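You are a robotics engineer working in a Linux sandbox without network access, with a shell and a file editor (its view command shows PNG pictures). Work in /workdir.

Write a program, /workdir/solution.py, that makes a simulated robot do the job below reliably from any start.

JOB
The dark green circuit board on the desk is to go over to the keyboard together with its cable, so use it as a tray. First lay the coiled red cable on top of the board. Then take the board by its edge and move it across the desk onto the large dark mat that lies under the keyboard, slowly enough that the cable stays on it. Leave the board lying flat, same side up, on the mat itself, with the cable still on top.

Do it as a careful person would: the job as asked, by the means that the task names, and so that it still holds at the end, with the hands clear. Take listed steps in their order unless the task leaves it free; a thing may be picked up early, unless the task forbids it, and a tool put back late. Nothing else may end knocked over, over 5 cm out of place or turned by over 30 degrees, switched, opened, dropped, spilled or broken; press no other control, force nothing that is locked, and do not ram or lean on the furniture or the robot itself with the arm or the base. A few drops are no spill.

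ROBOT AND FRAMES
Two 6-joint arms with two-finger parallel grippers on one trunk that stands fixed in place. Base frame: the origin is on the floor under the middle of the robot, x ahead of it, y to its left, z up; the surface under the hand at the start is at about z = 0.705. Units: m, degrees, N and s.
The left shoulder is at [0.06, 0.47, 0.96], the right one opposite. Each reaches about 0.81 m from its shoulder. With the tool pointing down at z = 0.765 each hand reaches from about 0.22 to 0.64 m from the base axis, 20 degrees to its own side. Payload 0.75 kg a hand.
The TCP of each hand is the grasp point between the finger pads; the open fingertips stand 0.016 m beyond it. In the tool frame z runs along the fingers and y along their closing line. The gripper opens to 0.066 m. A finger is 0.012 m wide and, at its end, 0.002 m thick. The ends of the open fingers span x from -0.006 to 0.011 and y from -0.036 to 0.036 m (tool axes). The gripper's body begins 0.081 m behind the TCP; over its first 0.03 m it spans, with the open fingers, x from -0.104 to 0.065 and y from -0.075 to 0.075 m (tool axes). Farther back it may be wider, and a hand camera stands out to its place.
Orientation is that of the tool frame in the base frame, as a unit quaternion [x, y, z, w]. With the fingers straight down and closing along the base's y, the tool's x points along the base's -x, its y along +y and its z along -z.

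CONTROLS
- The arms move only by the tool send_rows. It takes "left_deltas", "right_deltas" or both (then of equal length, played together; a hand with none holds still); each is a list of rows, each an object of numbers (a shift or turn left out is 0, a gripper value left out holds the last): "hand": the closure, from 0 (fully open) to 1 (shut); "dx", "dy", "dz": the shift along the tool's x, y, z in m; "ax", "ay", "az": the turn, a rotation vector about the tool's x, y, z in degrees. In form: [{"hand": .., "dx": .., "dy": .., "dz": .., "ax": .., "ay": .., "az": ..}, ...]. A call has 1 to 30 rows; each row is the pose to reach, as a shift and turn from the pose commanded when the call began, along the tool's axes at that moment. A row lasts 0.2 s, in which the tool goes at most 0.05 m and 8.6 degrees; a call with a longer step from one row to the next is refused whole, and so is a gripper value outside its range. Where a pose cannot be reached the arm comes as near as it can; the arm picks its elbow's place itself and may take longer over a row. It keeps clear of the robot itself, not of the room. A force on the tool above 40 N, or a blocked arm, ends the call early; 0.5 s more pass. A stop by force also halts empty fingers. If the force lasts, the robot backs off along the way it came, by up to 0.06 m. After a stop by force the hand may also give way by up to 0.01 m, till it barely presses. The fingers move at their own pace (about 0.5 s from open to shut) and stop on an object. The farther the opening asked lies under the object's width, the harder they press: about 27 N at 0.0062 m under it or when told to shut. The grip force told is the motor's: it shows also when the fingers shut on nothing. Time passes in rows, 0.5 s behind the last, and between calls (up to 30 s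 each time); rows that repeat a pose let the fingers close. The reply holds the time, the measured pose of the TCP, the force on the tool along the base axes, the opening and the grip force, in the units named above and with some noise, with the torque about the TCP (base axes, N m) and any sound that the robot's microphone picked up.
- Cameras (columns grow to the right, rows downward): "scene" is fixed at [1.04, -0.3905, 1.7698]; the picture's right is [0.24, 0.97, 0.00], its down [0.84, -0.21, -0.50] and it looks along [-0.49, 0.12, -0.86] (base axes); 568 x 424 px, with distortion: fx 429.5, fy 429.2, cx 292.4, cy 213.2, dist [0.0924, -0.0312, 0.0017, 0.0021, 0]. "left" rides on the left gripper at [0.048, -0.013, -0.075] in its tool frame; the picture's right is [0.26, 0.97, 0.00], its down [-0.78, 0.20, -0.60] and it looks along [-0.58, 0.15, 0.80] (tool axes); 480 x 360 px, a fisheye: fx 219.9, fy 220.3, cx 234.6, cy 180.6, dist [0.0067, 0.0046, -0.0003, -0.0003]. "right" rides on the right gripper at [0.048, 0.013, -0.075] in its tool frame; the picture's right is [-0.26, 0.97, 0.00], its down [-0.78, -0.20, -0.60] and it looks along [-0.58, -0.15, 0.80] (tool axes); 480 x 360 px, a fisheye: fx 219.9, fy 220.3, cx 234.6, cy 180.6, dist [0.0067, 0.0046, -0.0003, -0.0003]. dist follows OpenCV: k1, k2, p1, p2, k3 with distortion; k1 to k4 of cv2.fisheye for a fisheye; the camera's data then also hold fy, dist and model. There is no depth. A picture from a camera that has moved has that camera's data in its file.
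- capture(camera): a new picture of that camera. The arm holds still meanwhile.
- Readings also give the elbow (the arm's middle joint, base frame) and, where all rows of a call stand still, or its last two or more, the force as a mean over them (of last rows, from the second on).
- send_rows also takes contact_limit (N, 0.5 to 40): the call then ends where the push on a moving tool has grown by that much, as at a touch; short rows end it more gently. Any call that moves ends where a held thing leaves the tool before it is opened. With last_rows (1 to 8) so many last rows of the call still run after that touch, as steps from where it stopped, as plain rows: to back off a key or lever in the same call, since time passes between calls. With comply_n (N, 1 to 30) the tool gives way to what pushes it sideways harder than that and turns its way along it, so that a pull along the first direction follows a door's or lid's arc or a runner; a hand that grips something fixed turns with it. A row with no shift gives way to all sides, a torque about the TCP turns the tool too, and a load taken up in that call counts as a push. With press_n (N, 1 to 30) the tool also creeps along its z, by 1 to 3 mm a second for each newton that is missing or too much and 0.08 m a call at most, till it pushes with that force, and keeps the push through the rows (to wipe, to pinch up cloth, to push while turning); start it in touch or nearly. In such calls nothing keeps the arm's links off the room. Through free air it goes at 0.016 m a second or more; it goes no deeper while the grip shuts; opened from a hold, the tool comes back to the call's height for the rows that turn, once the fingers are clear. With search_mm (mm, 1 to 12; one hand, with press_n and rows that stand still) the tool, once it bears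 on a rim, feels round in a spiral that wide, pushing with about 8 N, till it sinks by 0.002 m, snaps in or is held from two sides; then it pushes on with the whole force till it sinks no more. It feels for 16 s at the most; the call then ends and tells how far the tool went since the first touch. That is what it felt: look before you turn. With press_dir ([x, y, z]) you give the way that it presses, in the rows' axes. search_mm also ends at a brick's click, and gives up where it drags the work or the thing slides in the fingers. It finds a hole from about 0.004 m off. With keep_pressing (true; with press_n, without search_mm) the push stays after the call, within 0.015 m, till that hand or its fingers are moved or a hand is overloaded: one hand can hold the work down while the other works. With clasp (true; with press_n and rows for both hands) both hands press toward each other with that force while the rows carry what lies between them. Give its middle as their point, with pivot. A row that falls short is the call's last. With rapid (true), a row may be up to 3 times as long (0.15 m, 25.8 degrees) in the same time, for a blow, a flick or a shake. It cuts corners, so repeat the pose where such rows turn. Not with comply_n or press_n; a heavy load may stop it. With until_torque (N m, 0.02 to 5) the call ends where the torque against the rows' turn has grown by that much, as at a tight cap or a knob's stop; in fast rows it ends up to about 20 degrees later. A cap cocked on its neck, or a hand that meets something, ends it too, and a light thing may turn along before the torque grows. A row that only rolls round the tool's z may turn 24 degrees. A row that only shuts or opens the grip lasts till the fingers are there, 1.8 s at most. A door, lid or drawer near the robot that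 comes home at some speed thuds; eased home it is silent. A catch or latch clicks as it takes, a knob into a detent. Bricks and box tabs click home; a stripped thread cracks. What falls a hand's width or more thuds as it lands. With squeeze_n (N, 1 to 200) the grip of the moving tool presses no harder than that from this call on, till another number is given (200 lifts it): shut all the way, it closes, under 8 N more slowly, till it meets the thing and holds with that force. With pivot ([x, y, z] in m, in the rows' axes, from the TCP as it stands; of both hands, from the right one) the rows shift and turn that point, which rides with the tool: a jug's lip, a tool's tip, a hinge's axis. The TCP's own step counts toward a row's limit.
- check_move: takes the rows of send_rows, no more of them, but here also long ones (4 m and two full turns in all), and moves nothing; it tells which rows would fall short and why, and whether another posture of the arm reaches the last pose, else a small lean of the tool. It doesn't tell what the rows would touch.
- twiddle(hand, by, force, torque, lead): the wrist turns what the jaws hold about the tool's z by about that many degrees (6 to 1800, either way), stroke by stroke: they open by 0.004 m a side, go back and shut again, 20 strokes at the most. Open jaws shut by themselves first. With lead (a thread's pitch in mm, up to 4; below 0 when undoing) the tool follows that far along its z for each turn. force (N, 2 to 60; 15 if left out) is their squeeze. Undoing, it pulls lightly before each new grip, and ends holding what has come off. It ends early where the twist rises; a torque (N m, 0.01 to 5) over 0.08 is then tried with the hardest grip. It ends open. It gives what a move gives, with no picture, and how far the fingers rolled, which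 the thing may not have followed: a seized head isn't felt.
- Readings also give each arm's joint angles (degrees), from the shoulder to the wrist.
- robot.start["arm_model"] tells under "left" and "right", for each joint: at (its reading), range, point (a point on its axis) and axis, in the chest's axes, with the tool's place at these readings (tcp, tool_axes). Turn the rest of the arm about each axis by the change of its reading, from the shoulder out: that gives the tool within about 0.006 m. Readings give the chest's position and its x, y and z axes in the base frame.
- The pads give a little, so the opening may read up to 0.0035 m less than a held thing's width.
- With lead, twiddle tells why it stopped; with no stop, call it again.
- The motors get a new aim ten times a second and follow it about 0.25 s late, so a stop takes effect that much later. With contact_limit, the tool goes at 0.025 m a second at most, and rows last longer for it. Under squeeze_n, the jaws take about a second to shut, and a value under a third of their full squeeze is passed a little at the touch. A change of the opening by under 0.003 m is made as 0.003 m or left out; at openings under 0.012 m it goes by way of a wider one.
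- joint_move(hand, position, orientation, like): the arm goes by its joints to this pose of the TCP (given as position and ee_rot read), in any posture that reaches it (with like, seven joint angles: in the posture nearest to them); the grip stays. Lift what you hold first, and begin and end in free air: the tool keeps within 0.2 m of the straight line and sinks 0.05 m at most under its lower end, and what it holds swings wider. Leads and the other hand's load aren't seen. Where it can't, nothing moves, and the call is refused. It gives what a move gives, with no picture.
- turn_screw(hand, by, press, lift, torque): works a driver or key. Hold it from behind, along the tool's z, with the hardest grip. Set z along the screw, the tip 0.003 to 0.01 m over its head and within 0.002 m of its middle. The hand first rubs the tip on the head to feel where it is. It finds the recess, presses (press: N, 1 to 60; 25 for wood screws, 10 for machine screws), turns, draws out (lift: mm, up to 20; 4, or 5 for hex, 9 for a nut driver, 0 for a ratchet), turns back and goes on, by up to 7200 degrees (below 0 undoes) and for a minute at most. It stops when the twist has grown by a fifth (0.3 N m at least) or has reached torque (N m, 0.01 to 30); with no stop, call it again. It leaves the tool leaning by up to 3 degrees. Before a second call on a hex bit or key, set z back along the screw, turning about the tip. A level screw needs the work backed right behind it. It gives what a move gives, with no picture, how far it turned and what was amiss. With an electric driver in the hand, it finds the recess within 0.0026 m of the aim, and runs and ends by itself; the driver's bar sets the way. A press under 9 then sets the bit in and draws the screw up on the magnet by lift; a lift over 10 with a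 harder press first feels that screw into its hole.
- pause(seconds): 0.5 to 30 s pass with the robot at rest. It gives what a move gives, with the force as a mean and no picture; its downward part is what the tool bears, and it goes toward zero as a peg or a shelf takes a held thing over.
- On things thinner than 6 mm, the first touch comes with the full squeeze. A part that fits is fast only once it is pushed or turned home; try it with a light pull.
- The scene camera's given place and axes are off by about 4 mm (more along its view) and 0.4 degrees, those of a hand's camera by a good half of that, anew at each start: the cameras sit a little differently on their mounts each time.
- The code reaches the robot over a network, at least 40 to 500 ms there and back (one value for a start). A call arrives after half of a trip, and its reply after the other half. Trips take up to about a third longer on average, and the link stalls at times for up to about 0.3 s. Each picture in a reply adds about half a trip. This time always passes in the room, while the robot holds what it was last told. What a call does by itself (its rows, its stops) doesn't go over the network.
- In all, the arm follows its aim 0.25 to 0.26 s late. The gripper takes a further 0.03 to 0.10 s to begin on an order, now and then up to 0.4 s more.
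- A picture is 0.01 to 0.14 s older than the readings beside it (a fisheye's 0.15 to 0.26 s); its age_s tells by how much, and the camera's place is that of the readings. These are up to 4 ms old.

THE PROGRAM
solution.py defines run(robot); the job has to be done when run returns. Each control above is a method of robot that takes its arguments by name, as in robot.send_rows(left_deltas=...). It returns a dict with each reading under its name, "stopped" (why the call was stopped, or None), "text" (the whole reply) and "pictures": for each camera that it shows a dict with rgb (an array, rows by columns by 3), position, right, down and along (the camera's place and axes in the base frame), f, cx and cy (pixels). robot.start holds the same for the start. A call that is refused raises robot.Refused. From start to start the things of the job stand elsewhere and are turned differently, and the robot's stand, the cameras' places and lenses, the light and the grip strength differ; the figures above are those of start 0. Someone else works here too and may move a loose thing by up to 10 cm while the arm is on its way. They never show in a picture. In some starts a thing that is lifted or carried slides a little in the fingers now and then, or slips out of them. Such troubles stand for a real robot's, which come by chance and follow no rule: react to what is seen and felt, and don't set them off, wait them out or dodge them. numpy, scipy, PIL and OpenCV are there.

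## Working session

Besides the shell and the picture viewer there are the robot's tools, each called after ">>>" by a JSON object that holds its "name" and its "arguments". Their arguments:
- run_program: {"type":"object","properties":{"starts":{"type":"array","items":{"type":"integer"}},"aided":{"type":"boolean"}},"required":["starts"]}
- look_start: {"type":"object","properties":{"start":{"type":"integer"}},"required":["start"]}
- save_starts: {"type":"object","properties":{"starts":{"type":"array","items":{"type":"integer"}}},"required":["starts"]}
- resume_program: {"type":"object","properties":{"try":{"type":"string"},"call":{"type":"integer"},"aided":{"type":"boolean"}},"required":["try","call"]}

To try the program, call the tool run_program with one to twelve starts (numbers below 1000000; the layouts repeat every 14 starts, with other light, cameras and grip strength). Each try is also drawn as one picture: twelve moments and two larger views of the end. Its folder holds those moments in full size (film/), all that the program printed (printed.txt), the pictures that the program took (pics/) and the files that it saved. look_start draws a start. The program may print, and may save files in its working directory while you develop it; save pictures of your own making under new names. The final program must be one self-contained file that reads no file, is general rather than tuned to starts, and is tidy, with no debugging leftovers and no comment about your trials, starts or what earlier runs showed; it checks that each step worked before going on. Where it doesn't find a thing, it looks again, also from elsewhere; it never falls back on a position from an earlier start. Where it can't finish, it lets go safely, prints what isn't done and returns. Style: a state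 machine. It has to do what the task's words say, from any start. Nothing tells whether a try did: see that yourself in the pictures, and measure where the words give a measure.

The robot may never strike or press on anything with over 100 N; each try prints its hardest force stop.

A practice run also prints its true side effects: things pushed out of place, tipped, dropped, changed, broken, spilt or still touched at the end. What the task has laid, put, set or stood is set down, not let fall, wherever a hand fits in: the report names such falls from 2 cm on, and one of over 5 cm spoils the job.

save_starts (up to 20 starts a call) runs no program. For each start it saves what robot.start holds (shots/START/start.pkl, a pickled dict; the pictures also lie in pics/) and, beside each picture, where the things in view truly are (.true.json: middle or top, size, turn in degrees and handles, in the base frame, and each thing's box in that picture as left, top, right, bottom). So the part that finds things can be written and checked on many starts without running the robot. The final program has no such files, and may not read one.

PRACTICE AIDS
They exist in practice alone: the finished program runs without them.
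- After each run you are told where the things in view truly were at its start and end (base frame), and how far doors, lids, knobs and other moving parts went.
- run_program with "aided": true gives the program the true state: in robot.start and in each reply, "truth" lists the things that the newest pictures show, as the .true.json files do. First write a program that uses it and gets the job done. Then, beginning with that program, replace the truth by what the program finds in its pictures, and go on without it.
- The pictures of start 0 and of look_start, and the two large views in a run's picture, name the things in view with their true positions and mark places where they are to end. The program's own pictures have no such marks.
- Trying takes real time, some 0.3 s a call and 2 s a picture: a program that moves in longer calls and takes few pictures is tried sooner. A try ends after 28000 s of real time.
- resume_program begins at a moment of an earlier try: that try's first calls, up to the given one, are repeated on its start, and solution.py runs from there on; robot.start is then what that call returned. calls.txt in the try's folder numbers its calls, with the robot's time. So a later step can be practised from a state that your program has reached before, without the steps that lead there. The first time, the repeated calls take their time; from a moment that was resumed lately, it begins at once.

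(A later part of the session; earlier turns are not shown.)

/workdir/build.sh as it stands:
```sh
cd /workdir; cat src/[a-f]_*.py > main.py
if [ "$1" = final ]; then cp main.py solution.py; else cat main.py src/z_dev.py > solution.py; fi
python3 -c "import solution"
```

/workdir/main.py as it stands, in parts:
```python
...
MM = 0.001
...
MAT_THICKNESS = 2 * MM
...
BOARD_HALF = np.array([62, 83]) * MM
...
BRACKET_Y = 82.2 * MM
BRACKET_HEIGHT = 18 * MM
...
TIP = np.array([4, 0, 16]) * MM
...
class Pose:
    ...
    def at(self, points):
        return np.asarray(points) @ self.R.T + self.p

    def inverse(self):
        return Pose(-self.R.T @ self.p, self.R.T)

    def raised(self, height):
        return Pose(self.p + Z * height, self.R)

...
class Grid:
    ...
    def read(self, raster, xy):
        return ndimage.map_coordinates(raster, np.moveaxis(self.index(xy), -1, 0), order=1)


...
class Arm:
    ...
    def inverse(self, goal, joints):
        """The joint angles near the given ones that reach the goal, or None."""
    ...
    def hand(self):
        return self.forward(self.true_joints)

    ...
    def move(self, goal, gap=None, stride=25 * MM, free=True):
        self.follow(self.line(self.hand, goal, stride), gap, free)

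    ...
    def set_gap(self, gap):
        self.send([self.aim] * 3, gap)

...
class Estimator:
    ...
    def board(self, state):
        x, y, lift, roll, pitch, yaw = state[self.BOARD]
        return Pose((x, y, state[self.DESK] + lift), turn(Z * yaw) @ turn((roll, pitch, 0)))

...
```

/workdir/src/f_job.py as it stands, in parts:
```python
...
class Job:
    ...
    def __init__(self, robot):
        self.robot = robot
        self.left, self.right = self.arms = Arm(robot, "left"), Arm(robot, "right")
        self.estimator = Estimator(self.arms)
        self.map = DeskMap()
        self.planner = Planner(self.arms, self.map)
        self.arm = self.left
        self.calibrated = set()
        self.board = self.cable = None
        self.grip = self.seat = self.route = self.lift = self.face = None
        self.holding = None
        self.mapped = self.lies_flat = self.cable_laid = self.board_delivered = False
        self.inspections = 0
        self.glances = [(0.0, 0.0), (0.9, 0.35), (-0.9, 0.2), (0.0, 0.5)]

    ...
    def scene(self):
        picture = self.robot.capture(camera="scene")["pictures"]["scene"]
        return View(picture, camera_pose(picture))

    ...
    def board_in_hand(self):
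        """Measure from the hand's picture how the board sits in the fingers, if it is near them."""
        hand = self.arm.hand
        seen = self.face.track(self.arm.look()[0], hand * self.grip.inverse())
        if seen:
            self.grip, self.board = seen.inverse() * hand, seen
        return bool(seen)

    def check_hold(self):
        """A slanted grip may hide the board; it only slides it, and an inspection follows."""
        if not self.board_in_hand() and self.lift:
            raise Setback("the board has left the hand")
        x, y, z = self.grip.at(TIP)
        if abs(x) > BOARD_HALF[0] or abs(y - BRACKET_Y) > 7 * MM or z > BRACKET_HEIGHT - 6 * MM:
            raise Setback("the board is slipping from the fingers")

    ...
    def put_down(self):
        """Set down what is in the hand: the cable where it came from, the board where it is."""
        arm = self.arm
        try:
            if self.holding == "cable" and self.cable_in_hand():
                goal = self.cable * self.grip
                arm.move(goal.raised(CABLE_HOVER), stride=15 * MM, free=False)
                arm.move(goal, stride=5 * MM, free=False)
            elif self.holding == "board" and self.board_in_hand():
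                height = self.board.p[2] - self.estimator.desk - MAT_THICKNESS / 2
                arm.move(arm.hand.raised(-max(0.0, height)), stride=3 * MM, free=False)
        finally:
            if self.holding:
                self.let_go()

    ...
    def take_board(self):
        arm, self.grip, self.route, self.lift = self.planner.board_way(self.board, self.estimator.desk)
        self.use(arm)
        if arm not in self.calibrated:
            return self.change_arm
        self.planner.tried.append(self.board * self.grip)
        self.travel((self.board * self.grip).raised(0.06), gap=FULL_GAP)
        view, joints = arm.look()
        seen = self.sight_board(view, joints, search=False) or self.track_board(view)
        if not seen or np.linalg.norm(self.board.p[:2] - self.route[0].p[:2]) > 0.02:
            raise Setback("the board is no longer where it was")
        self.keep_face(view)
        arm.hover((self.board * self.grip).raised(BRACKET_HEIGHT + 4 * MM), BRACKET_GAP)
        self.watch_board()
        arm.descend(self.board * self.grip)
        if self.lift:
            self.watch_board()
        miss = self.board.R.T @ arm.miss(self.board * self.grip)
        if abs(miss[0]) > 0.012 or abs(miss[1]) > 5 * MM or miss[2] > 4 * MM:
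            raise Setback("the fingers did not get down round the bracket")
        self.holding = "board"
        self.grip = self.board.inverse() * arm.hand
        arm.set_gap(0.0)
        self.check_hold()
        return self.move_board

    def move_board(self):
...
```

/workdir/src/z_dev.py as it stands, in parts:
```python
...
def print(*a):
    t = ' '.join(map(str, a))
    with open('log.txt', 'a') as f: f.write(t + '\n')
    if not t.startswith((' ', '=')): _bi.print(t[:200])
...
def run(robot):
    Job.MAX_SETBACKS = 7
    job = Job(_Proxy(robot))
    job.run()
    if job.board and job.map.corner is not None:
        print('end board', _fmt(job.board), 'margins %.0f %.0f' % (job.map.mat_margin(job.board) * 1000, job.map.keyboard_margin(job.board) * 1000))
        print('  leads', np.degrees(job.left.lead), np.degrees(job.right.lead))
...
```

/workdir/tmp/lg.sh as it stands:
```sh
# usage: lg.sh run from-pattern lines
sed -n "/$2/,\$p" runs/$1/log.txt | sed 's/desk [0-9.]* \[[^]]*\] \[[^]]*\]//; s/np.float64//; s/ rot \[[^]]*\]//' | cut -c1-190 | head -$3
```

>>> {"name": "run_program", "arguments": {"starts": [8,9,10], "aided": true}}

```text
start 8: the program ran to its end; ended at 290 s after 144 calls; force stops 0; side effects: none; picture: runs/012_start8/film.png
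truly, at the start (base frame, m): coiled cable middle [0.45, 0.073, 0.712], turned -7.0 degrees; sound card middle [0.471, 0.23, 0.714], turned -96.0 degrees; desk pad middle [0.417, -0.41, 0.696], turned -90.0 degrees; control key middle [0.486, -0.269, 0.726], slid to -0.0 (shut 0.0, open 0.004); function key middle [0.469, -0.289, 0.726], slid to -0.0 (shut 0.0, open 0.004); alt key middle [0.454, -0.308, 0.726], slid to -0.0 (shut 0.0, open 0.004); letter x key middle [0.464, -0.325, 0.727], slid to -0.0 (shut 0.0, open 0.004); letter c key middle [0.452, -0.34, 0.727], slid to -0.0 (shut 0.0, open 0.004); letter d key middle [0.472, -0.345, 0.728], slid to -0.0 (shut 0.0, open 0.004); letter v key middle [0.44, -0.354, 0.727], slid to -0.0 (shut 0.0, open 0.004); letter f key middle [0.46, -0.359, 0.728], slid to -0.0 (shut 0.0, open 0.004); space key middle [0.404, -0.367, 0.726], slid to -0.0 (shut 0.0, open 0.004); letter b key middle [0.427, -0.369, 0.727], slid to -0.0 (shut 0.0, open 0.004); letter g key middle [0.448, -0.374, 0.728], slid to -0.0 (shut 0.0, open 0.004); letter r key middle [0.478, -0.368, 0.729], slid to -0.0 (shut 0.0, open 0.004); letter n key middle [0.415, -0.383, 0.727], slid to -0.0 (shut 0.0, open 0.004)
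truly, at the end (base frame, m): coiled cable middle [0.59, -0.149, 0.719], turned -25.0 degrees; sound card middle [0.59, -0.148, 0.716], turned 75.0 degrees; desk pad middle [0.417, -0.41, 0.696], turned -90.0 degrees; space key middle [0.404, -0.367, 0.726], slid to -0.0 (shut 0.0, open 0.004); second alt key middle [0.353, -0.427, 0.726], slid to -0.0 (shut 0.0, open 0.004); comma key middle [0.391, -0.412, 0.727], slid to -0.0 (shut 0.0, open 0.004); letter m key middle [0.403, -0.398, 0.727], slid to -0.0 (shut 0.0, open 0.004); dot key middle [0.378, -0.427, 0.727], slid to -0.0 (shut 0.0, open 0.004); letter n key middle [0.415, -0.383, 0.727], slid to -0.0 (shut 0.0, open 0.004); slash key middle [0.366, -0.441, 0.727], slid to -0.0 (shut 0.0, open 0.004); letter b key middle [0.427, -0.369, 0.727], slid to -0.0 (shut 0.0, open 0.004); letter k key middle [0.411, -0.417, 0.728], slid to -0.0 (shut 0.0, open 0.004); menu key middle [0.338, -0.446, 0.726], slid to -0.0 (shut 0.0, open 0.004); letter l key middle [0.399, -0.432, 0.728], slid to -0.0 (shut 0.0, open 0.004); letter j key middle [0.423, -0.403, 0.728], slid to -0.0 (shut 0.0, open 0.004); semicolon key middle [0.387, -0.446, 0.728], slid to -0.0 (shut 0.0, open 0.004)
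truly, parts that move: control key slides from 0 (shut) to 4 (open) mm: -0 at the start, -0 to -0 on the way, -0 at the end; function key slides from 0 (shut) to 4 (open) mm: -0 at the start, -0 to -0 on the way, -0 at the end; alt key slides from 0 (shut) to 4 (open) mm: -0 at the start, -0 to -0 on the way, -0 at the end; letter x key slides from 0 (shut) to 4 (open) mm: -0 at the start, -0 to -0 on the way, -0 at the end; letter c key slides from 0 (shut) to 4 (open) mm: -0 at the start, -0 to -0 on the way, -0 at the end; letter d key slides from 0 (shut) to 4 (open) mm: -0 at the start, -0 to -0 on the way, -0 at the end; letter v key slides from 0 (shut) to 4 (open) mm: -0 at the start, -0 to -0 on the way, -0 at the end; letter f key slides from 0 (shut) to 4 (open) mm: -0 at the start, -0 to -0 on the way, -0 at the end
lay_cable: the left arm was stopped: stopped in row 7 (left hand): the held thing left the tool; the commanded pose is now the measured one
move_board: the board is slipping from the fingers
Done: the board lies on the mat with the cable on top.
end board (589.2 -147.1 707.6 yaw 75.2 tilt 0.1) margins 26 30

start 9: the program ran to its end; ended at 224 s after 125 calls; force stops 0; side effects: none; picture: runs/012_start9/film.png
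truly, at the start (base frame, m): coiled cable middle [0.437, 0.014, 0.712], turned -102.0 degrees; sound card middle [0.413, 0.219, 0.714], turned 155.0 degrees; desk pad middle [0.417, -0.46, 0.696], turned -90.0 degrees; control key middle [0.486, -0.319, 0.726], slid to -0.0 (shut 0.0, open 0.004); function key middle [0.469, -0.339, 0.726], slid to -0.0 (shut 0.0, open 0.004); shift key middle [0.496, -0.337, 0.727], slid to -0.0 (shut 0.0, open 0.004); alt key middle [0.454, -0.358, 0.726], slid to -0.0 (shut 0.0, open 0.004); letter z key middle [0.476, -0.361, 0.727], slid to -0.0 (shut 0.0, open 0.004); caps lock key middle [0.514, -0.346, 0.728], slid to -0.0 (shut 0.0, open 0.004); letter x key middle [0.464, -0.375, 0.727], slid to -0.0 (shut 0.0, open 0.004); letter a key middle [0.497, -0.366, 0.728], slid to -0.0 (shut 0.0, open 0.004); letter c key middle [0.452, -0.39, 0.727], slid to -0.0 (shut 0.0, open 0.004); letter s key middle [0.485, -0.38, 0.728], slid to -0.0 (shut 0.0, open 0.004); tab key middle [0.53, -0.356, 0.729], slid to -0.0 (shut 0.0, open 0.004); letter q key middle [0.515, -0.374, 0.729], slid to -0.0 (shut 0.0, open 0.004); letter d key middle [0.472, -0.395, 0.728], slid to -0.0 (shut 0.0, open 0.004)
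truly, at the end (base frame, m): coiled cable middle [0.595, -0.215, 0.719], turned 162.0 degrees; sound card middle [0.596, -0.215, 0.716], turned 60.0 degrees; desk pad middle [0.417, -0.46, 0.696], turned -90.0 degrees; space key middle [0.404, -0.417, 0.726], slid to -0.0 (shut 0.0, open 0.004); letter n key middle [0.415, -0.433, 0.727], slid to -0.0 (shut 0.0, open 0.004); letter b key middle [0.427, -0.419, 0.727], slid to -0.0 (shut 0.0, open 0.004); letter m key middle [0.403, -0.448, 0.727], slid to -0.0 (shut 0.0, open 0.004); letter v key middle [0.44, -0.404, 0.727], slid to -0.0 (shut 0.0, open 0.004); comma key middle [0.391, -0.462, 0.727], slid to -0.0 (shut 0.0, open 0.004); letter c key middle [0.452, -0.39, 0.727], slid to -0.0 (shut 0.0, open 0.004); second alt key middle [0.353, -0.477, 0.726], slid to -0.0 (shut 0.0, open 0.004); alt key middle [0.454, -0.358, 0.726], slid to -0.0 (shut 0.0, open 0.004); dot key middle [0.378, -0.477, 0.727], slid to -0.0 (shut 0.0, open 0.004); letter h key middle [0.436, -0.438, 0.728], slid to -0.0 (shut 0.0, open 0.004); letter j key middle [0.423, -0.453, 0.728], slid to -0.0 (shut 0.0, open 0.004); letter g key middle [0.448, -0.424, 0.728], slid to -0.0 (shut 0.0, open 0.004)
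truly, parts that move: control key slides from 0 (shut) to 4 (open) mm: -0 at the start, -0 to -0 on the way, -0 at the end; function key slides from 0 (shut) to 4 (open) mm: -0 at the start, -0 to -0 on the way, -0 at the end; shift key slides from 0 (shut) to 4 (open) mm: -0 at the start, -0 to -0 on the way, -0 at the end; alt key slides from 0 (shut) to 4 (open) mm: -0 at the start, -0 to -0 on the way, -0 at the end; letter z key slides from 0 (shut) to 4 (open) mm: -0 at the start, -0 to -0 on the way, -0 at the end; caps lock key slides from 0 (shut) to 4 (open) mm: -0 at the start, -0 to -0 on the way, -0 at the end; letter x key slides from 0 (shut) to 4 (open) mm: -0 at the start, -0 to -0 on the way, -0 at the end; letter a key slides from 0 (shut) to 4 (open) mm: -0 at the start, -0 to -0 on the way, -0 at the end
move_board: the board is slipping from the fingers
move_board: the board is slipping from the fingers
Done: the board lies on the mat with the cable on top.
end board (600.7 -212.3 703.2 yaw 60.3 tilt 0.3) margins 29 31

start 10: the program ran to its end; ended at 223 s after 104 calls; force stops 0; side effects: none; picture: runs/012_start10/film.png
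truly, at the start (base frame, m): coiled cable middle [0.409, 0.075, 0.712], turned 84.0 degrees; sound card middle [0.476, 0.254, 0.714], turned -68.0 degrees; desk pad middle [0.417, -0.41, 0.696], turned -90.0 degrees; control key middle [0.486, -0.269, 0.726], slid to -0.0 (shut 0.0, open 0.004); function key middle [0.469, -0.289, 0.726], slid to -0.0 (shut 0.0, open 0.004); alt key middle [0.454, -0.308, 0.726], slid to -0.0 (shut 0.0, open 0.004); shift key middle [0.496, -0.287, 0.727], slid to -0.0 (shut 0.0, open 0.004); letter z key middle [0.476, -0.311, 0.727], slid to -0.0 (shut 0.0, open 0.004); letter x key middle [0.464, -0.325, 0.727], slid to -0.0 (shut 0.0, open 0.004); caps lock key middle [0.514, -0.296, 0.728], slid to -0.0 (shut 0.0, open 0.004); letter c key middle [0.452, -0.34, 0.727], slid to -0.0 (shut 0.0, open 0.004); letter a key middle [0.497, -0.316, 0.728], slid to -0.0 (shut 0.0, open 0.004); letter s key middle [0.485, -0.33, 0.728], slid to -0.0 (shut 0.0, open 0.004); letter v key middle [0.44, -0.354, 0.727], slid to -0.0 (shut 0.0, open 0.004); space key middle [0.404, -0.367, 0.726], slid to -0.0 (shut 0.0, open 0.004); letter d key middle [0.472, -0.345, 0.728], slid to -0.0 (shut 0.0, open 0.004)
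truly, at the end (base frame, m): coiled cable middle [0.598, -0.167, 0.719], turned -39.0 degrees; sound card middle [0.592, -0.164, 0.716], turned 60.0 degrees; desk pad middle [0.417, -0.41, 0.696], turned -90.0 degrees; space key middle [0.404, -0.367, 0.726], slid to -0.0 (shut 0.0, open 0.004); second alt key middle [0.353, -0.427, 0.726], slid to -0.0 (shut 0.0, open 0.004); comma key middle [0.391, -0.412, 0.727], slid to -0.0 (shut 0.0, open 0.004); letter m key middle [0.403, -0.398, 0.727], slid to -0.0 (shut 0.0, open 0.004); dot key middle [0.378, -0.427, 0.727], slid to -0.0 (shut 0.0, open 0.004); letter n key middle [0.415, -0.383, 0.727], slid to -0.0 (shut 0.0, open 0.004); slash key middle [0.366, -0.441, 0.727], slid to -0.0 (shut 0.0, open 0.004); menu key middle [0.338, -0.446, 0.726], slid to -0.0 (shut 0.0, open 0.004); letter k key middle [0.411, -0.417, 0.728], slid to -0.0 (shut 0.0, open 0.004); letter b key middle [0.427, -0.369, 0.727], slid to -0.0 (shut 0.0, open 0.004); letter l key middle [0.399, -0.432, 0.728], slid to -0.0 (shut 0.0, open 0.004); letter j key middle [0.423, -0.403, 0.728], slid to -0.0 (shut 0.0, open 0.004); semicolon key middle [0.387, -0.446, 0.728], slid to -0.0 (shut 0.0, open 0.004)
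truly, parts that move: control key slides from 0 (shut) to 4 (open) mm: -0 at the start, -0 to -0 on the way, -0 at the end; function key slides from 0 (shut) to 4 (open) mm: -0 at the start, -0 to -0 on the way, -0 at the end; alt key slides from 0 (shut) to 4 (open) mm: -0 at the start, -0 to -0 on the way, -0 at the end; shift key slides from 0 (shut) to 4 (open) mm: -0 at the start, -0 to -0 on the way, -0 at the end; letter z key slides from 0 (shut) to 4 (open) mm: -0 at the start, -0 to -0 on the way, -0 at the end; letter x key slides from 0 (shut) to 4 (open) mm: -0 at the start, -0 to -0 on the way, -0 at the end; caps lock key slides from 0 (shut) to 4 (open) mm: -0 at the start, -0 to -0 on the way, -0 at the end; letter c key slides from 0 (shut) to 4 (open) mm: -0 at the start, -0 to -0 on the way, -0 at the end
Done: the board lies on the mat with the cable on top.
end board (594.0 -162.9 706.7 yaw 60.0 tilt 0.2) margins 28 30
```

```bash
cd /workdir && sh tmp/lg.sh 012_start8 '== take_cable' 48; grep -E 'inhand|slipp|way' runs/012_start8/log.txt | cut -c1-170
```

```text
== take_cable call 15 t 35
   17 cable (425.1 71.5 705.5 yaw -5.4 tilt 0.0) rel (158.8 -21.4 -0.0 yaw 92.0 tilt 0.0)
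  cable way left grip (-19.6 21.1 18.0 yaw -145.0 tilt 0.0) seat (0.0 10.0 5.0 yaw -90.0 tilt 0.0) reach 0.513 0.511
   19 l to (407.5 94.3 783.5 yaw -150.4 tilt 0.0) miss [ 2.1 -0.1  2. ] F [ 3 -3  5] gap 66.0
   20 cable (424.6 70.6 705.5 yaw -4.6 tilt 0.0) rel (159.8 -21.8 -0.0 yaw 92.8 tilt 0.0)
   21 l to (407.0 93.4 753.5 yaw -150.4 tilt 0.0) miss [-0.   0.2 -0.8] F [ 0 -1  5] gap 28.0
   22 cable (424.5 70.1 705.5 yaw -4.3 tilt 0.0) rel (160.3 -21.8 -0.0 yaw 93.1 tilt 0.0)
   23 l to (407.0 92.9 723.5 yaw -150.4 tilt 0.0) miss [1.8 1.4 0.2] F [-7  9  6] gap 28.0
   24 cable (425.1 70.4 705.5 yaw -6.2 tilt 0.0) rel (159.9 -21.2 -0.0 yaw 91.2 tilt 0.0)
   25 gap 0.0 -> 9.1 force 33.1 hand (409.8 92.6 723.6 yaw -150.5 tilt 0.4)
   26 l to (409.8 92.6 753.6 yaw -150.5 tilt 0.4) miss [-1.7  2.2 -8. ] F [ 12 -11  -9] gap 9.0
== lay_cable call 26 t 58
   STOP time: 60.6
left_position: [0.4282, 0.1154, 0.7446]
left_ee_rot: [0.855, 0.518, 0.01, 0.0]
left_ft_force: [4.2, -4.4, -0.6]
left_moment: [0.32, 0.16, -0.01]
left_finger_gap: 0.0
left_finger_force: 25.5
left_joint angles: [44.4, 48.3, 0.0, 76.4, -1.4, 55.0, -72.5]
left_elbow: [0.2481, 0.2861, 1.1149]
right_position: [0.3363, -0.3616, 0.9849]
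right_ee_rot: [0.001, 1.0, 0.01, 0.004]
right_ft_force: [3
lay_cable: the left arm was stopped: stopped in row 7 (left hand): the held thing left the tool; the commanded pose is now the measured one
== recover call 27 t 61
   28 gap 28.0 -> 28.0 force 0.1 hand (423.9 114.2 745.5 yaw -116.8 tilt 0.5)
   29 l to (423.9 114.2 775.5 yaw -116.8 tilt 0.5) miss [-0.1  0.2 -0.4] F [ 8 -9 -6] gap 28.0
== inspect call 29 t 64
   32 board [38, 0.3] True True (467.0 226.4 705.5 yaw -97.4 tilt 0.0)   T:c 467,101,712 y18 t0 s 471,230,714 y-96 t0
   32 cable (443.0 91.8 705.5 yaw 35.1 tilt 0.0) rel (136.6 -6.5 -0.0 yaw 132.4 tilt 0.0)
== take_cable call 32 t 72
   34 cable (443.7 91.9 705.5 yaw 17.6 tilt 0.0) rel (136.4 -5.8 -0.0 yaw 114.9 tilt 0.0)
  cable way left grip (1.0 28.8 18.0 yaw 170.0 tilt 0.0) seat (0.0 10.0 5.0 yaw -90.0 tilt 0.0) reach 0.515 0.495
   36 l to (436.0 119.7 783.5 yaw -172.4 tilt 0.0) miss [-1.6 -2.6  3.2] F [ 2 -3  6] gap 66.0
   37 cable (442.9 91.0 705.5 yaw 18.8 tilt 0.0) rel (137.4 -6.5 -0.0 yaw 116.2 tilt 0.0)
   38 l to (435.2 118.7 753.5 yaw -172.4 tilt 0.0) miss [-1.6  1.3 -1.5] F [-10  11   5] gap 28.0
   39 cable (442.8 90.6 705.5 yaw 19.0 tilt 0.0) rel (137.8 -6.6 -0.0 yaw 116.4 tilt 0.0)
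   40 l to (435.1 118.4 723.5 yaw -172.4 tilt 0.0) miss [-0.8  0.2 -0.2] F [-12  10   6] gap 28.0
   41 cable (444.2 89.4 705.5 yaw 21.5 tilt 0.0) rel (138.8 -5.0 -0.0 yaw 118.8 tilt 0.0)
   42 gap 0.0 -> 9.4 force 33.1 hand (434.7 118.2 723.4 yaw -172.8 tilt 0.1)
   43 l to (434.7 118.2 753.4 yaw -172.8 tilt 0.1) miss [ 0.8 -0.9 -0.3] F [ 12 -12  -9] gap 9.4
== lay_cable call 43 t 95
   45 l to (473.6 194.6 753.3 yaw -17.7 tilt 0.2) miss [ 0.3 -1.2  0.6] F [ 14 -10  -7] gap 9.1
   46 watch True [16, 0.6] (467.3 226.1 705.5 yaw -97.3 tilt 0.0)
   47 l to (473.9 194.3 728.3 yaw -17.7 tilt 0.2) miss [-0.  -0.7  3.4] F [-10   8   9] gap 9.1
   48 gap 28.0 -> 28.1 force 0.0 hand (473.3 194.1 728.5 yaw -17.7 tilt 0.3)
   49 l to (473.3 194.1 758.5 yaw -17.7 tilt 0.3) miss [ 0.4 -0.2  0.7] F [12 -8 -9] gap 28.1
  cable way left grip (-19.6 21.1 18.0 yaw -145.0 tilt 0.0) seat (0.0 10.0 5.0 yaw -90.0 tilt 0.0) reach 0.513 0.511
  cable way left grip (1.0 28.8 18.0 yaw 170.0 tilt 0.0) seat (0.0 10.0 5.0 yaw -90.0 tilt 0.0) reach 0.515 0.495
  way left grip (-4.0 82.2 19.5 yaw 180.0 tilt 0.0) to (397.0 25.0 706.5 yaw 90.0 tilt 0.0) rows 54 lift 0.013000000000000001 reach 0.550 0.517 margins -138 193 room 65
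   61 inhand True [31, 0.4] tip [-0.4 82.6  1.8] board (464.6 226.8 705.2 yaw -97.3 tilt 0.1)  T:c 466,233,717 y163 t0 s 468,230,714 y-96 t0
   63 inhand True [34, 0.9] tip [-0.2 83.1  3.4] board (464.0 228.3 711.4 yaw -97.4 tilt 0.8)  T:c 466,234,724 y163 t0 s 469,232,721 y-97 t0
   65 inhand True [35, 1.0] tip [-0.2 83.   6.4] board (465.7 226.5 714.2 yaw -97.4 tilt 0.5)  T:c 468,232,727 y163 t0 s 470,230,724 y-97 t0
   67 inhand True [23, 0.7] tip [-0.5 83.2 10.9] board (457.8 197.7 713.1 yaw -140.5 tilt 0.4)  T:c 462,204,727 y120 t1 s 462,201,724 y-140 t1
   69 inhand True [18, 0.7] tip [-0.  83.4 10.7] board (447.0 166.3 719.6 yaw 176.6 tilt 0.2)  T:c 453,172,734 y77 t1 s 451,169,730 y177 t1
   71 inhand True [17, 0.8] tip [-0.7 85.9 26.4] board (437.9 138.3 705.8 yaw 132.9 tilt 0.6)  T:c 443,141,726 y33 t4 s 439,140,723 y134 t4
move_board: the board is slipping from the fingers
   72 inhand True [15, 1.2] tip [-0.8 85.2 24.8] board (437.2 138.0 707.5 yaw 133.0 tilt 0.6)  T:c 443,141,726 y33 t4 s 439,140,723 y134 t4
  way left grip (-4.0 82.2 19.5 yaw 180.0 tilt 0.0) to (397.0 25.0 706.3 yaw 90.0 tilt 0.0) rows 20 lift 0.013000000000000001 reach 0.507 0.517 margins -138 193 room 65
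   86 inhand True [37, 0.7] tip [-1.4 83.2  3.9] board (435.9 135.4 705.0 yaw 132.6 tilt 0.4)  T:c 443,139,717 y33 t0 s 440,139,714 y134 t0
   88 inhand True [38, 0.8] tip [-1.2 84.1  6.3] board (435.2 135.6 714.6 yaw 132.7 tilt 0.2)  T:c 442,139,728 y33 t1 s 439,139,724 y133 t1
   90 inhand True [32, 1.2] tip [-0.5 83.9  9. ] board (416.7 79.4 716.4 yaw 109.8 tilt 0.5)  T:c 423,82,730 y10 t1 s 421,83,727 y110 t1
   92 inhand True [32, 1.1] tip [-0.7 83.9  8.9] board (395.6 28.6 716.9 yaw 90.1 tilt 0.7)  T:c 403,31,730 y-10 t1 s 400,33,727 y91 t1
   94 inhand True [33, 0.9] tip [-1.  83.9  8.6] board (396.0 24.7 705.5 yaw 89.7 tilt 0.2)  T:c 403,27,719 y-10 t1 s 400,29,716 y90 t1
  way right grip (2.2 82.2 21.0 yaw -0.0 tilt 10.0) to (572.0 -170.0 707.3 yaw 60.0 tilt 0.0) rows 33 lift 0.013000000000000001 reach 0.528 0.529 margins 29 32 room 61
  way right grip (2.2 82.2 21.0 yaw -0.0 tilt 10.0) to (590.0 -148.0 707.3 yaw 75.0 tilt 0.0) rows 31 lift 0.013000000000000001 reach 0.534 0.542 margins 27 29 room 67
  124 inhand True [31, 0.5] tip [ 0.  82.8  2.3] board (399.0 29.8 706.0 yaw 90.6 tilt 0.2)  T:c 400,27,717 y-10 t0 s 399,28,714 y91 t0
  126 inhand True [30, 0.4] tip [-0.4 83.3  2.9] board (397.8 26.7 707.8 yaw 90.9 tilt 1.1)  T:c 398,23,719 y-10 t1 s 398,25,716 y91 t1
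  128 inhand True [25, 1.4] tip [-1.  83.9  5.8] board (398.8 25.6 708.2 yaw 89.6 tilt 0.8)  T:c 398,22,720 y-11 t2 s 398,24,717 y90 t2
  130 inhand True [25, 1.0] tip [-0.8 83.5  4.7] board (397.7 28.7 716.6 yaw 90.1 tilt 0.4)  T:c 398,25,728 y-10 t2 s 397,27,725 y90 t2
  132 inhand True [25, 1.1] tip [-1.2 83.6  5.1] board (459.9 -28.8 717.4 yaw 86.1 tilt 0.4)  T:c 460,-32,729 y-14 t2 s 459,-30,725 y86 t2
  134 inhand True [25, 1.0] tip [-1.1 83.9  4.9] board (523.7 -86.1 719.3 yaw 77.7 tilt 0.2)  T:c 523,-89,730 y-23 t1 s 523,-87,727 y78 t1
  136 inhand True [25, 1.0] tip [-1.  83.4  5. ] board (588.8 -146.2 718.9 yaw 75.0 tilt 0.3)  T:c 588,-149,730 y-25 t2 s 588,-147,727 y75 t2
  138 inhand True [28, 0.4] tip [-0.2 83.1  3.1] board (589.8 -146.8 709.0 yaw 75.5 tilt 0.3)  T:c 590,-150,720 y-25 t1 s 590,-148,717 y75 t1
```

View /workdir/runs/012_start8/film.png

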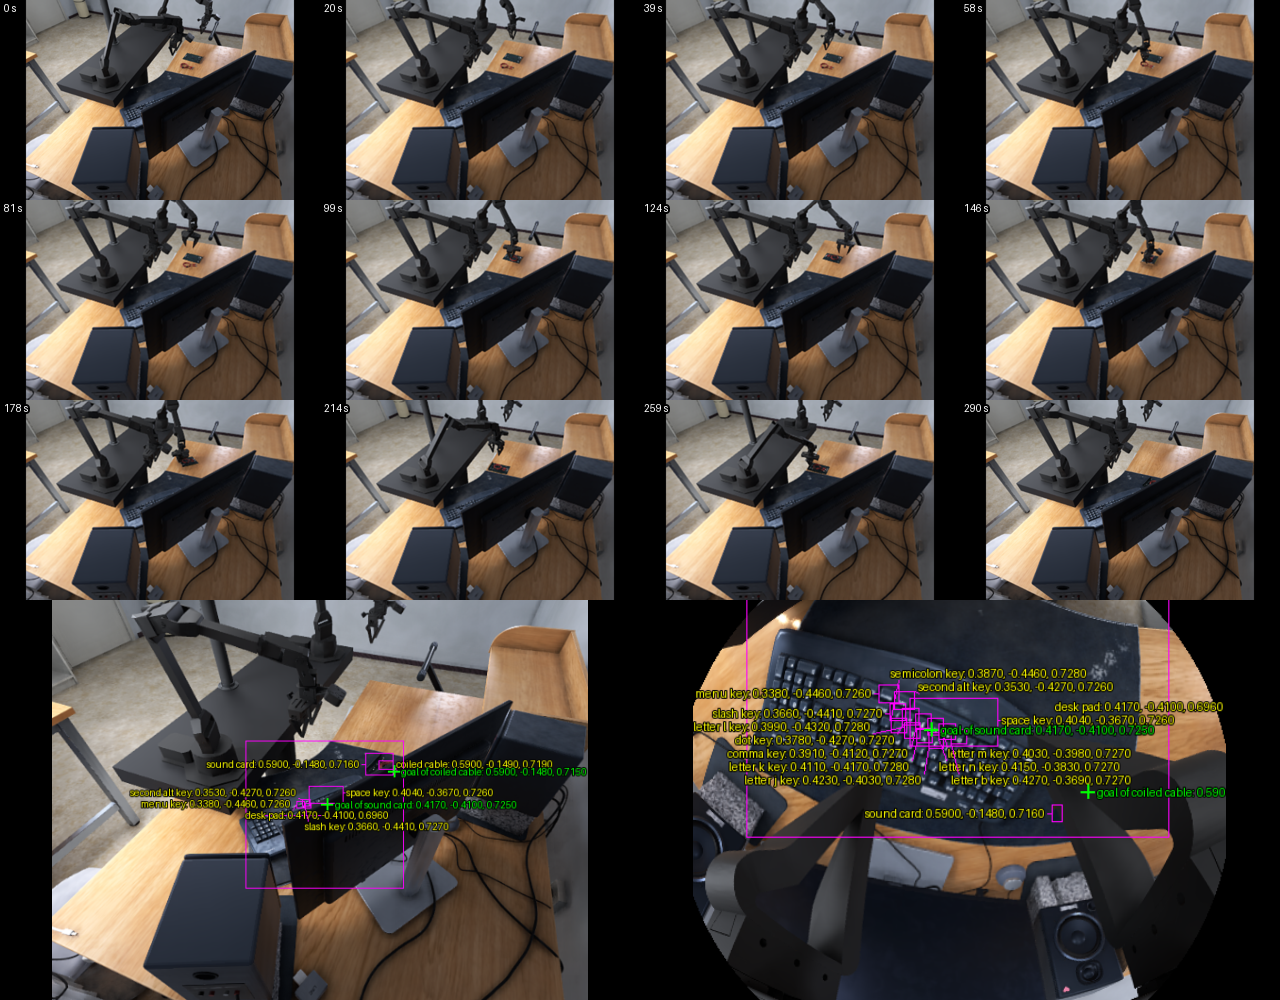

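```bash
cd /workdir && python3 - <<'E'
import json,glob
for k in (8,3,11):
    t=json.load(open(glob.glob(f'/workdir/shots/{k}/**/*scene.true.json',recursive=True)[0]))
    t=t if isinstance(t,list) else t.get('things',t)
    for x in t:
        if 'key' not in x['name'] or x['name']=='keyboard': print(k,x)
E
ls runs/012_start8 runs/012_start8/film
```

```text
8 {'name': 'coiled cable', 'centre': [0.45, 0.073, 0.712], 'size': [0.112, 0.069, 0.014], 'yaw': -7.0, 'tilt': 0, 'foot_top_z': [0.705, 0.719], 'box': [327, 133, 357, 148]}
8 {'name': 'sound card', 'centre': [0.471, 0.23, 0.714], 'size': [0.124, 0.166, 0.018], 'yaw': -96.0, 'tilt': 0, 'foot_top_z': [0.705, 0.723], 'box': [331, 111, 378, 135]}
8 {'name': 'desk pad', 'centre': [0.417, -0.41, 0.696], 'size': [0.755, 0.669, 0.022], 'yaw': -90.0, 'tilt': 0, 'foot_top_z': [0.685, 0.707], 'box': [205, 149, 372, 305]}
3 {'name': 'coiled cable', 'centre': [0.381, 0.166, 0.712], 'size': [0.112, 0.069, 0.014], 'yaw': 11.0, 'tilt': 0, 'foot_top_z': [0.705, 0.719], 'box': [386, 257, 419, 303]}
3 {'name': 'sound card', 'centre': [0.478, 0.342, 0.714], 'size': [0.124, 0.166, 0.018], 'yaw': 77.0, 'tilt': 0, 'foot_top_z': [0.705, 0.723], 'box': [406, 305, 509, 402]}
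3 {'name': 'desk pad', 'centre': [0.367, -0.31, 0.696], 'size': [0.755, 0.669, 0.022], 'yaw': -90.0, 'tilt': 0, 'foot_top_z': [0.685, 0.707], 'box': [169, 124, 388, 358]}
11 {'name': 'coiled cable', 'centre': [0.525, 0.135, 0.712], 'size': [0.112, 0.069, 0.014], 'yaw': -12.0, 'tilt': 0, 'foot_top_z': [0.705, 0.719], 'box': [348, 140, 374, 157]}
11 {'name': 'sound card', 'centre': [0.468, 0.312, 0.714], 'size': [0.124, 0.166, 0.018], 'yaw': 11.0, 'tilt': 0, 'foot_top_z': [0.705, 0.723], 'box': [347, 107, 380, 137]}
11 {'name': 'desk pad', 'centre': [0.517, -0.36, 0.696], 'size': [0.755, 0.669, 0.022], 'yaw': -90.0, 'tilt': 0, 'foot_top_z': [0.685, 0.707], 'box': [228, 155, 424, 302]}
runs/012_start8:
calls.txt
film
film.png
log.txt
map1.png
map2.png
pics
printed.txt
solution.py

runs/012_start8/film:
00_0s.png
01_20s.png
02_39s.png
03_58s.png
04_81s.png
05_99s.png
06_124s.png
07_146s.png
08_178s.png
09_214s.png
10_259s.png
11_290s.png
```

View /workdir/runs/012_start8/map2.png

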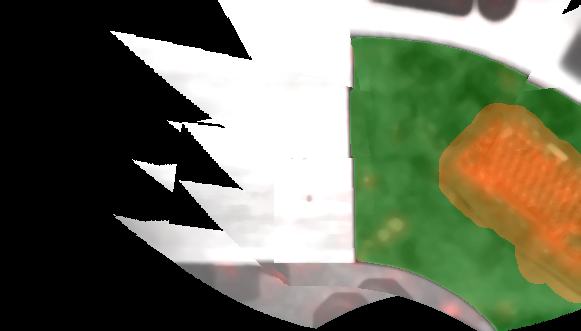

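```bash
cd /workdir && for r in runs/0{06,08,09,10,11,12}*; do echo -n "$r: "; awk '/== move_board/{m=1;next} /^==/{m=0} m&&/ to \(/&&$NF<3{print $NF}' $r/log.txt | sort | uniq -c | awk '{printf "%s:%s ",$2,$1}'; echo; done; grep -E 'inhand|slipp|way' runs/012_start9/log.txt | cut -c1-150; grep -h ' gap 0.0 ->' runs/01[0-2]*/log.txt | awk '{printf "%s/%s ", $5,$7}'
```

```text
runs/006_start11: 0.5:12 
runs/006_start3: 0.4:2 0.8:6 
runs/006_start5: 
runs/006_start6: 0.4:12 
runs/008_start1: 0.7:10 
runs/008_start2: 0.8:9 
runs/008_start5: 
runs/009_start4: 0.6:13 
runs/009_start5: 
runs/010_start5: 
runs/010_start7: 0.4:1 0.6:8 
runs/011_start5: 0.6:15 
runs/011_start8: 
runs/012_start10: 0.3:3 0.6:11 
runs/012_start8: 0.4:9 0.5:7 
runs/012_start9: 0.5:3 0.7:9 
  cable way left grip (-25.1 13.6 19.5 yaw 65.0 tilt 10.0) seat (0.0 -28.0 5.0 yaw 90.0 tilt 0.0) reach 0.547 0.410
  way left grip (-4.0 82.2 19.5 yaw 180.0 tilt 0.0) to (403.0 0.0 706.3 yaw 90.0 tilt 0.0) rows 34 lift 0.013000000000000001 reach 0.460 0.542 margins
   46 inhand True [33, 0.5] tip [-0.1 82.5  2.8] board (413.5 214.9 705.5 yaw 155.1 tilt 0.5)  T:c 418,218,717 y-107 t0 s 414,218,714 y156 t0
   48 inhand True [29, 0.7] tip [ 0.2 83.4  5.8] board (412.2 217.8 712.5 yaw 154.8 tilt 0.2)  T:c 416,220,726 y-107 t1 s 412,220,722 y155 t1
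   50 inhand True [33, 0.7] tip [ 1.1 82.6 19.1] board (408.7 143.3 704.4 yaw 137.4 tilt 0.7)  T:c 413,147,717 y-124 t0 s 409,147,714 y138 t0
move_board: the board is slipping from the fingers
   51 inhand True [33, 0.7] tip [ 1.1 82.5 19.1] board (408.8 143.2 704.4 yaw 137.4 tilt 0.7)  T:c 414,147,717 y-124 t0 s 409,147,714 y138 t0
  way left grip (-4.0 82.2 19.5 yaw 180.0 tilt 0.0) to (403.0 0.0 706.2 yaw 90.0 tilt 0.0) rows 23 lift 0.013000000000000001 reach 0.490 0.542 margins
   65 inhand True [30, 0.5] tip [ 1.  82.6  3.4] board (409.5 141.4 705.0 yaw 137.3 tilt 0.4)  T:c 413,144,717 y-124 t0 s 410,145,714 y138 t0
   67 inhand True [26, 0.7] tip [ 1.2 83.6  5.6] board (408.3 143.5 713.1 yaw 137.4 tilt 0.2)  T:c 411,145,726 y-124 t1 s 408,146,723 y138 t1
   69 inhand True [24, 0.9] tip [ 1.  82.  17.6] board (404.0 71.4 705.4 yaw 112.5 tilt 0.1)  T:c 406,75,718 y-145 t1 s 405,75,715 y113 t1
move_board: the board is slipping from the fingers
   70 inhand True [23, 0.7] tip [ 1.  81.9 17.6] board (403.9 71.4 705.5 yaw 112.5 tilt 0.1)  T:c 406,75,718 y-145 t1 s 405,75,715 y113 t1
  way right grip (2.2 82.2 21.0 yaw -0.0 tilt 10.0) to (438.0 -190.0 706.5 yaw 90.0 tilt 0.0) rows 32 lift 0.013000000000000001 reach 0.557 0.387 marg
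  way right grip (0.3 82.2 22.0 yaw -0.0 tilt 20.0) to (604.0 -214.0 705.8 yaw 60.0 tilt 0.0) rows 45 lift 0.013000000000000001 reach 0.547 0.501 marg
  103 inhand True [39, 0.8] tip [ 2.5 84.1  8.4] board (413.0 79.4 702.1 yaw 112.9 tilt 0.2)  T:c 407,75,717 y-145 t0 s 408,75,714 y113 t0
  105 inhand True [36, 1.2] tip [ 2.1 84.7  9.6] board (411.2 75.5 704.1 yaw 113.3 tilt 0.9)  T:c 404,71,720 y-145 t1 s 405,71,717 y113 t2
  107 inhand True [31, 1.3] tip [ 1.5 85.5 11.1] board (409.9 75.9 708.2 yaw 113.2 tilt 0.9)  T:c 403,71,725 y-145 t2 s 404,71,721 y113 t2
  109 inhand True [36, 1.6] tip [ 1.2 85.3 11. ] board (410.7 77.5 714.7 yaw 112.9 tilt 0.2)  T:c 403,72,731 y-145 t2 s 404,73,728 y113 t2
  111 inhand True [39, 1.8] tip [ 1.4 85.4 10.7] board (460.9 2.2 719.4 yaw 107.0 tilt 0.3)  T:c 454,-2,736 y-151 t2 s 454,-2,733 y107 t2
  113 inhand True [30, 1.7] tip [ 2.1 84.5 10. ] board (504.9 -64.9 720.5 yaw 85.9 tilt 0.4)  T:c 497,-68,736 y-172 t1 s 498,-68,733 y86 t1
  115 inhand True [32, 2.3] tip [ 1.7 84.6 10.4] board (544.9 -130.9 712.3 yaw 63.8 tilt 0.6)  T:c 537,-133,729 y166 t2 s 538,-133,725 y64 t2
  117 inhand True [27, 1.9] tip [ 2.6 84.2 10.4] board (601.1 -213.9 715.7 yaw 60.3 tilt 0.7)  T:c 593,-216,732 y162 t2 s 594,-216,729 y60 t2
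  119 inhand True [30, 1.5] tip [ 2.2 84.4  9.9] board (602.8 -212.7 704.4 yaw 59.9 tilt 0.4)  T:c 595,-215,721 y162 t1 s 596,-215,718 y60 t1
11.6/27.2 10.6/27.1 0.4/26.8 11.2/27.6 4.1/26.4 0.6/26.7 0.6/26.4 11.3/32.9 9.3/32.4 0.3/32.9 0.3/33.2 9.1/33.1 9.4/33.1 0.4/33.3 0.4/32.8 0.4/32.9 11.7/25.8 0.5/25.7 0.5/26.6 0.5/26.1 
```

```bash
cd /workdir && sed -n '/== take_board call 9/,$p' runs/012_start9/log.txt | head -12 | cut -c1-220; sed -n '/== take_board/,$p' runs/012_start9/log.txt | head -20 | cut -c1-200
```

```text
== take_board call 92 t 166
  way right grip (0.3 82.2 22.0 yaw -0.0 tilt 20.0) to (604.0 -214.0 705.8 yaw 60.0 tilt 0.0) rows 45 lift 0.013000000000000001 reach 0.547 0.501 margins 31 31 room 53
   94 r to (335.5 46.0 785.7 yaw 113.4 tilt 20.0) miss [ 0.4 -0.5  1. ] rot [-0.2 -0.3 -0.4] F [4 5 5] gap 66.0
   95 board [24, 0.5] True True (409.8 77.8 702.7 yaw 113.0 tilt 0.0) desk 702.7 [-0.1 -0.5  1.   0.8 -2.6 -0.2] [ 2.7  0.9 -4.4]  T:c 406,75,717 y-145 t0 s 405,75,714 y113 t0
   96 r to (334.1 45.9 746.7 yaw 113.0 tilt 20.0) miss [-0.5 -0.1 -2.2] rot [-0.4  0.4 -0. ] F [-11 -19   6] gap 14.0
   97 watch True [26, 0.6] (410.6 78.4 702.7 yaw 113.0 tilt 0.0)
   98 r to (334.8 46.5 724.7 yaw 113.0 tilt 20.0) miss [0.5 2.2 1.9] rot [ 0.7 -0.3  0. ] F [0 1 6] gap 13.8
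   99 r to (334.8 46.5 724.7 yaw 113.0 tilt 20.0) miss [ 0.1 -0.2  1.9] rot [ 0.  -0.2  0.7] F [-13 -16   8] gap 14.0
  100 r to (334.8 46.5 724.7 yaw 113.0 tilt 20.0) miss [0.5 0.3 1.8] rot [-0.  -0.1  0. ] F [-5 -9  9] gap 13.8
  101 watch True [28, 1.0] (410.8 78.1 702.7 yaw 113.4 tilt 0.0)
  102 gap 0.0 -> 0.5 force 26.1 hand (335.1 47.3 726.7 yaw 113.1 tilt 20.1)
  103 inhand True [39, 0.8] tip [ 2.5 84.1  8.4] board (413.0 79.4 702.1 yaw 112.9 tilt 0.2)  T:c 407,75,717 y-145 t0 s 408,75,714 y113 t0
== take_board call 35 t 68
  way left grip (-4.0 82.2 19.5 yaw 180.0 tilt 0.0) to (403.0 0.0 706.3 yaw 90.0 tilt 0.0) rows 34 lift 0.013000000000000001 reach 0.460 0.542 margins -163 220 room 63
   36 l to (380.0 140.7 784.8 yaw -25.5 tilt 0.0) miss [ 0.8 -0.6 -0.6] rot [-0.1 -0.3 -0.1] F [ 1 -2  5] gap 65.8
   37 board [24, 0.4] True True (412.1 216.0 705.1 yaw 154.7 tilt 0.0) desk 705.1 [ 0.1 -0.5  0.5  0.6 -0.7  3.2] [ 4.3  1.2 -1.6]  T:c 417,221,717 y-107 t0 s 413,219,714 y155 t0
   38 l to (380.6 139.9 746.7 yaw -25.3 tilt 0.0) miss [ 2.8 -1.5  3.2] rot [-0.3 -0.5 -0.2] F [-6  6  5] gap 13.6
   39 l to (380.6 139.9 746.7 yaw -25.3 tilt 0.0) miss [-2.6  3.5 -1.1] rot [0.2 0.4 0.2] F [ 3 -4  4] gap 13.6
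   40 l to (380.6 139.9 746.7 yaw -25.3 tilt 0.0) miss [-1.3  3.1 -1.3] rot [ 0.5  0.2 -0.1] F [-9 11  5] gap 13.6
   41 l to (380.6 139.9 746.7 yaw -25.3 tilt 0.0) miss [ 0.4  0.4 -0.2] rot [ 0.1 -0.2 -0. ] F [-9 12  5] gap 13.6
   42 watch True [39, 0.8] (412.5 216.1 705.1 yaw 154.8 tilt 0.0)
   43 l to (381.2 140.0 724.6 yaw -25.2 tilt 0.0) miss [-0.  -0.6  0.4] rot [0.2 0.2 0.2] F [-11  11   7] gap 13.6
   44 watch True [43, 0.5] (413.1 216.2 705.1 yaw 154.9 tilt 0.0)
   45 gap 0.0 -> 0.5 force 25.7 hand (382.5 138.5 724.8 yaw -25.0 tilt 0.3)
   46 inhand True [33, 0.5] tip [-0.1 82.5  2.8] board (413.5 214.9 705.5 yaw 155.1 tilt 0.5)  T:c 418,218,717 y-107 t0 s 414,218,714 y156 t0
== move_board call 46 t 84
   47 l to (380.1 140.3 737.0 yaw -25.5 tilt 0.3) miss [ 0.1  0.4 -2.6] rot [-0.1 -0.1  0.1] F [ 12 -12 -12] gap 0.7
   48 inhand True [29, 0.7] tip [ 0.2 83.4  5.8] board (412.2 217.8 712.5 yaw 154.8 tilt 0.2)  T:c 416,220,726 y-107 t1 s 412,220,722 y155 t1
   49 l to (354.5 77.2 740.4 yaw -43.2 tilt 0.3) miss [ 0.5  2.9 -1.6] rot [0.7 0.1 0.2] F [-7 10  4] gap 0.5
   50 inhand True [33, 0.7] tip [ 1.1 82.6 19.1] board (408.7 143.3 704.4 yaw 137.4 tilt 0.7)  T:c 413,147,717 y-124 t0 s 409,147,714 y138 t0
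move_board: the board is slipping from the fingers
== recover call 50 t 90
```

```bash
cd /workdir && python3 - <<'E'
p='src/f_job.py'
s=open(p).read()
def rep(a,b):
    global s
    assert s.count(a)==1,a
    s=s.replace(a,b)
rep('''            elif self.holding == "board" and self.board_in_hand():
                height = self.board.p[2] - self.estimator.desk - MAT_THICKNESS / 2
                arm.move(arm.hand.raised(-max(0.0, height)), stride=3 * MM, free=False)
''','''            elif self.holding == "board" and arm.gap > 0.15 * MM:
                below = min(self.grip.at(TIP)[2], BRACKET_HEIGHT - 3 * MM)
                height = arm.hand.at(TIP)[2] - below - self.estimator.desk
                arm.move(arm.hand.raised(-max(0.0, height)), stride=3 * MM, free=False)
''')
rep('''        if abs(x) > BOARD_HALF[0] or abs(y - BRACKET_Y) > 7 * MM or z > BRACKET_HEIGHT - 6 * MM:
''','''        if abs(x) > BOARD_HALF[0] or abs(y - BRACKET_Y) > 7 * MM or z > self.slip_limit:
''')
rep('''        self.grip = self.board.inverse() * arm.hand
        arm.set_gap(0.0)
        self.check_hold()
''','''        self.grip = self.board.inverse() * arm.hand
        self.slip_limit = max(BRACKET_HEIGHT - 6 * MM, self.grip.at(TIP)[2] + 6 * MM)
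        arm.set_gap(0.0)
        self.check_hold()
''')
rep('''        self.grip = self.seat = self.route = self.lift = self.face = None
''','''        self.grip = self.seat = self.route = self.lift = self.slip_limit = self.face = None
''')
open(p,'w').write(s)
E
sed -i 's/Job.MAX_SETBACKS = 7/Job.MAX_SETBACKS = 9/' src/z_dev.py; sh build.sh
```

```text
(no output)
```

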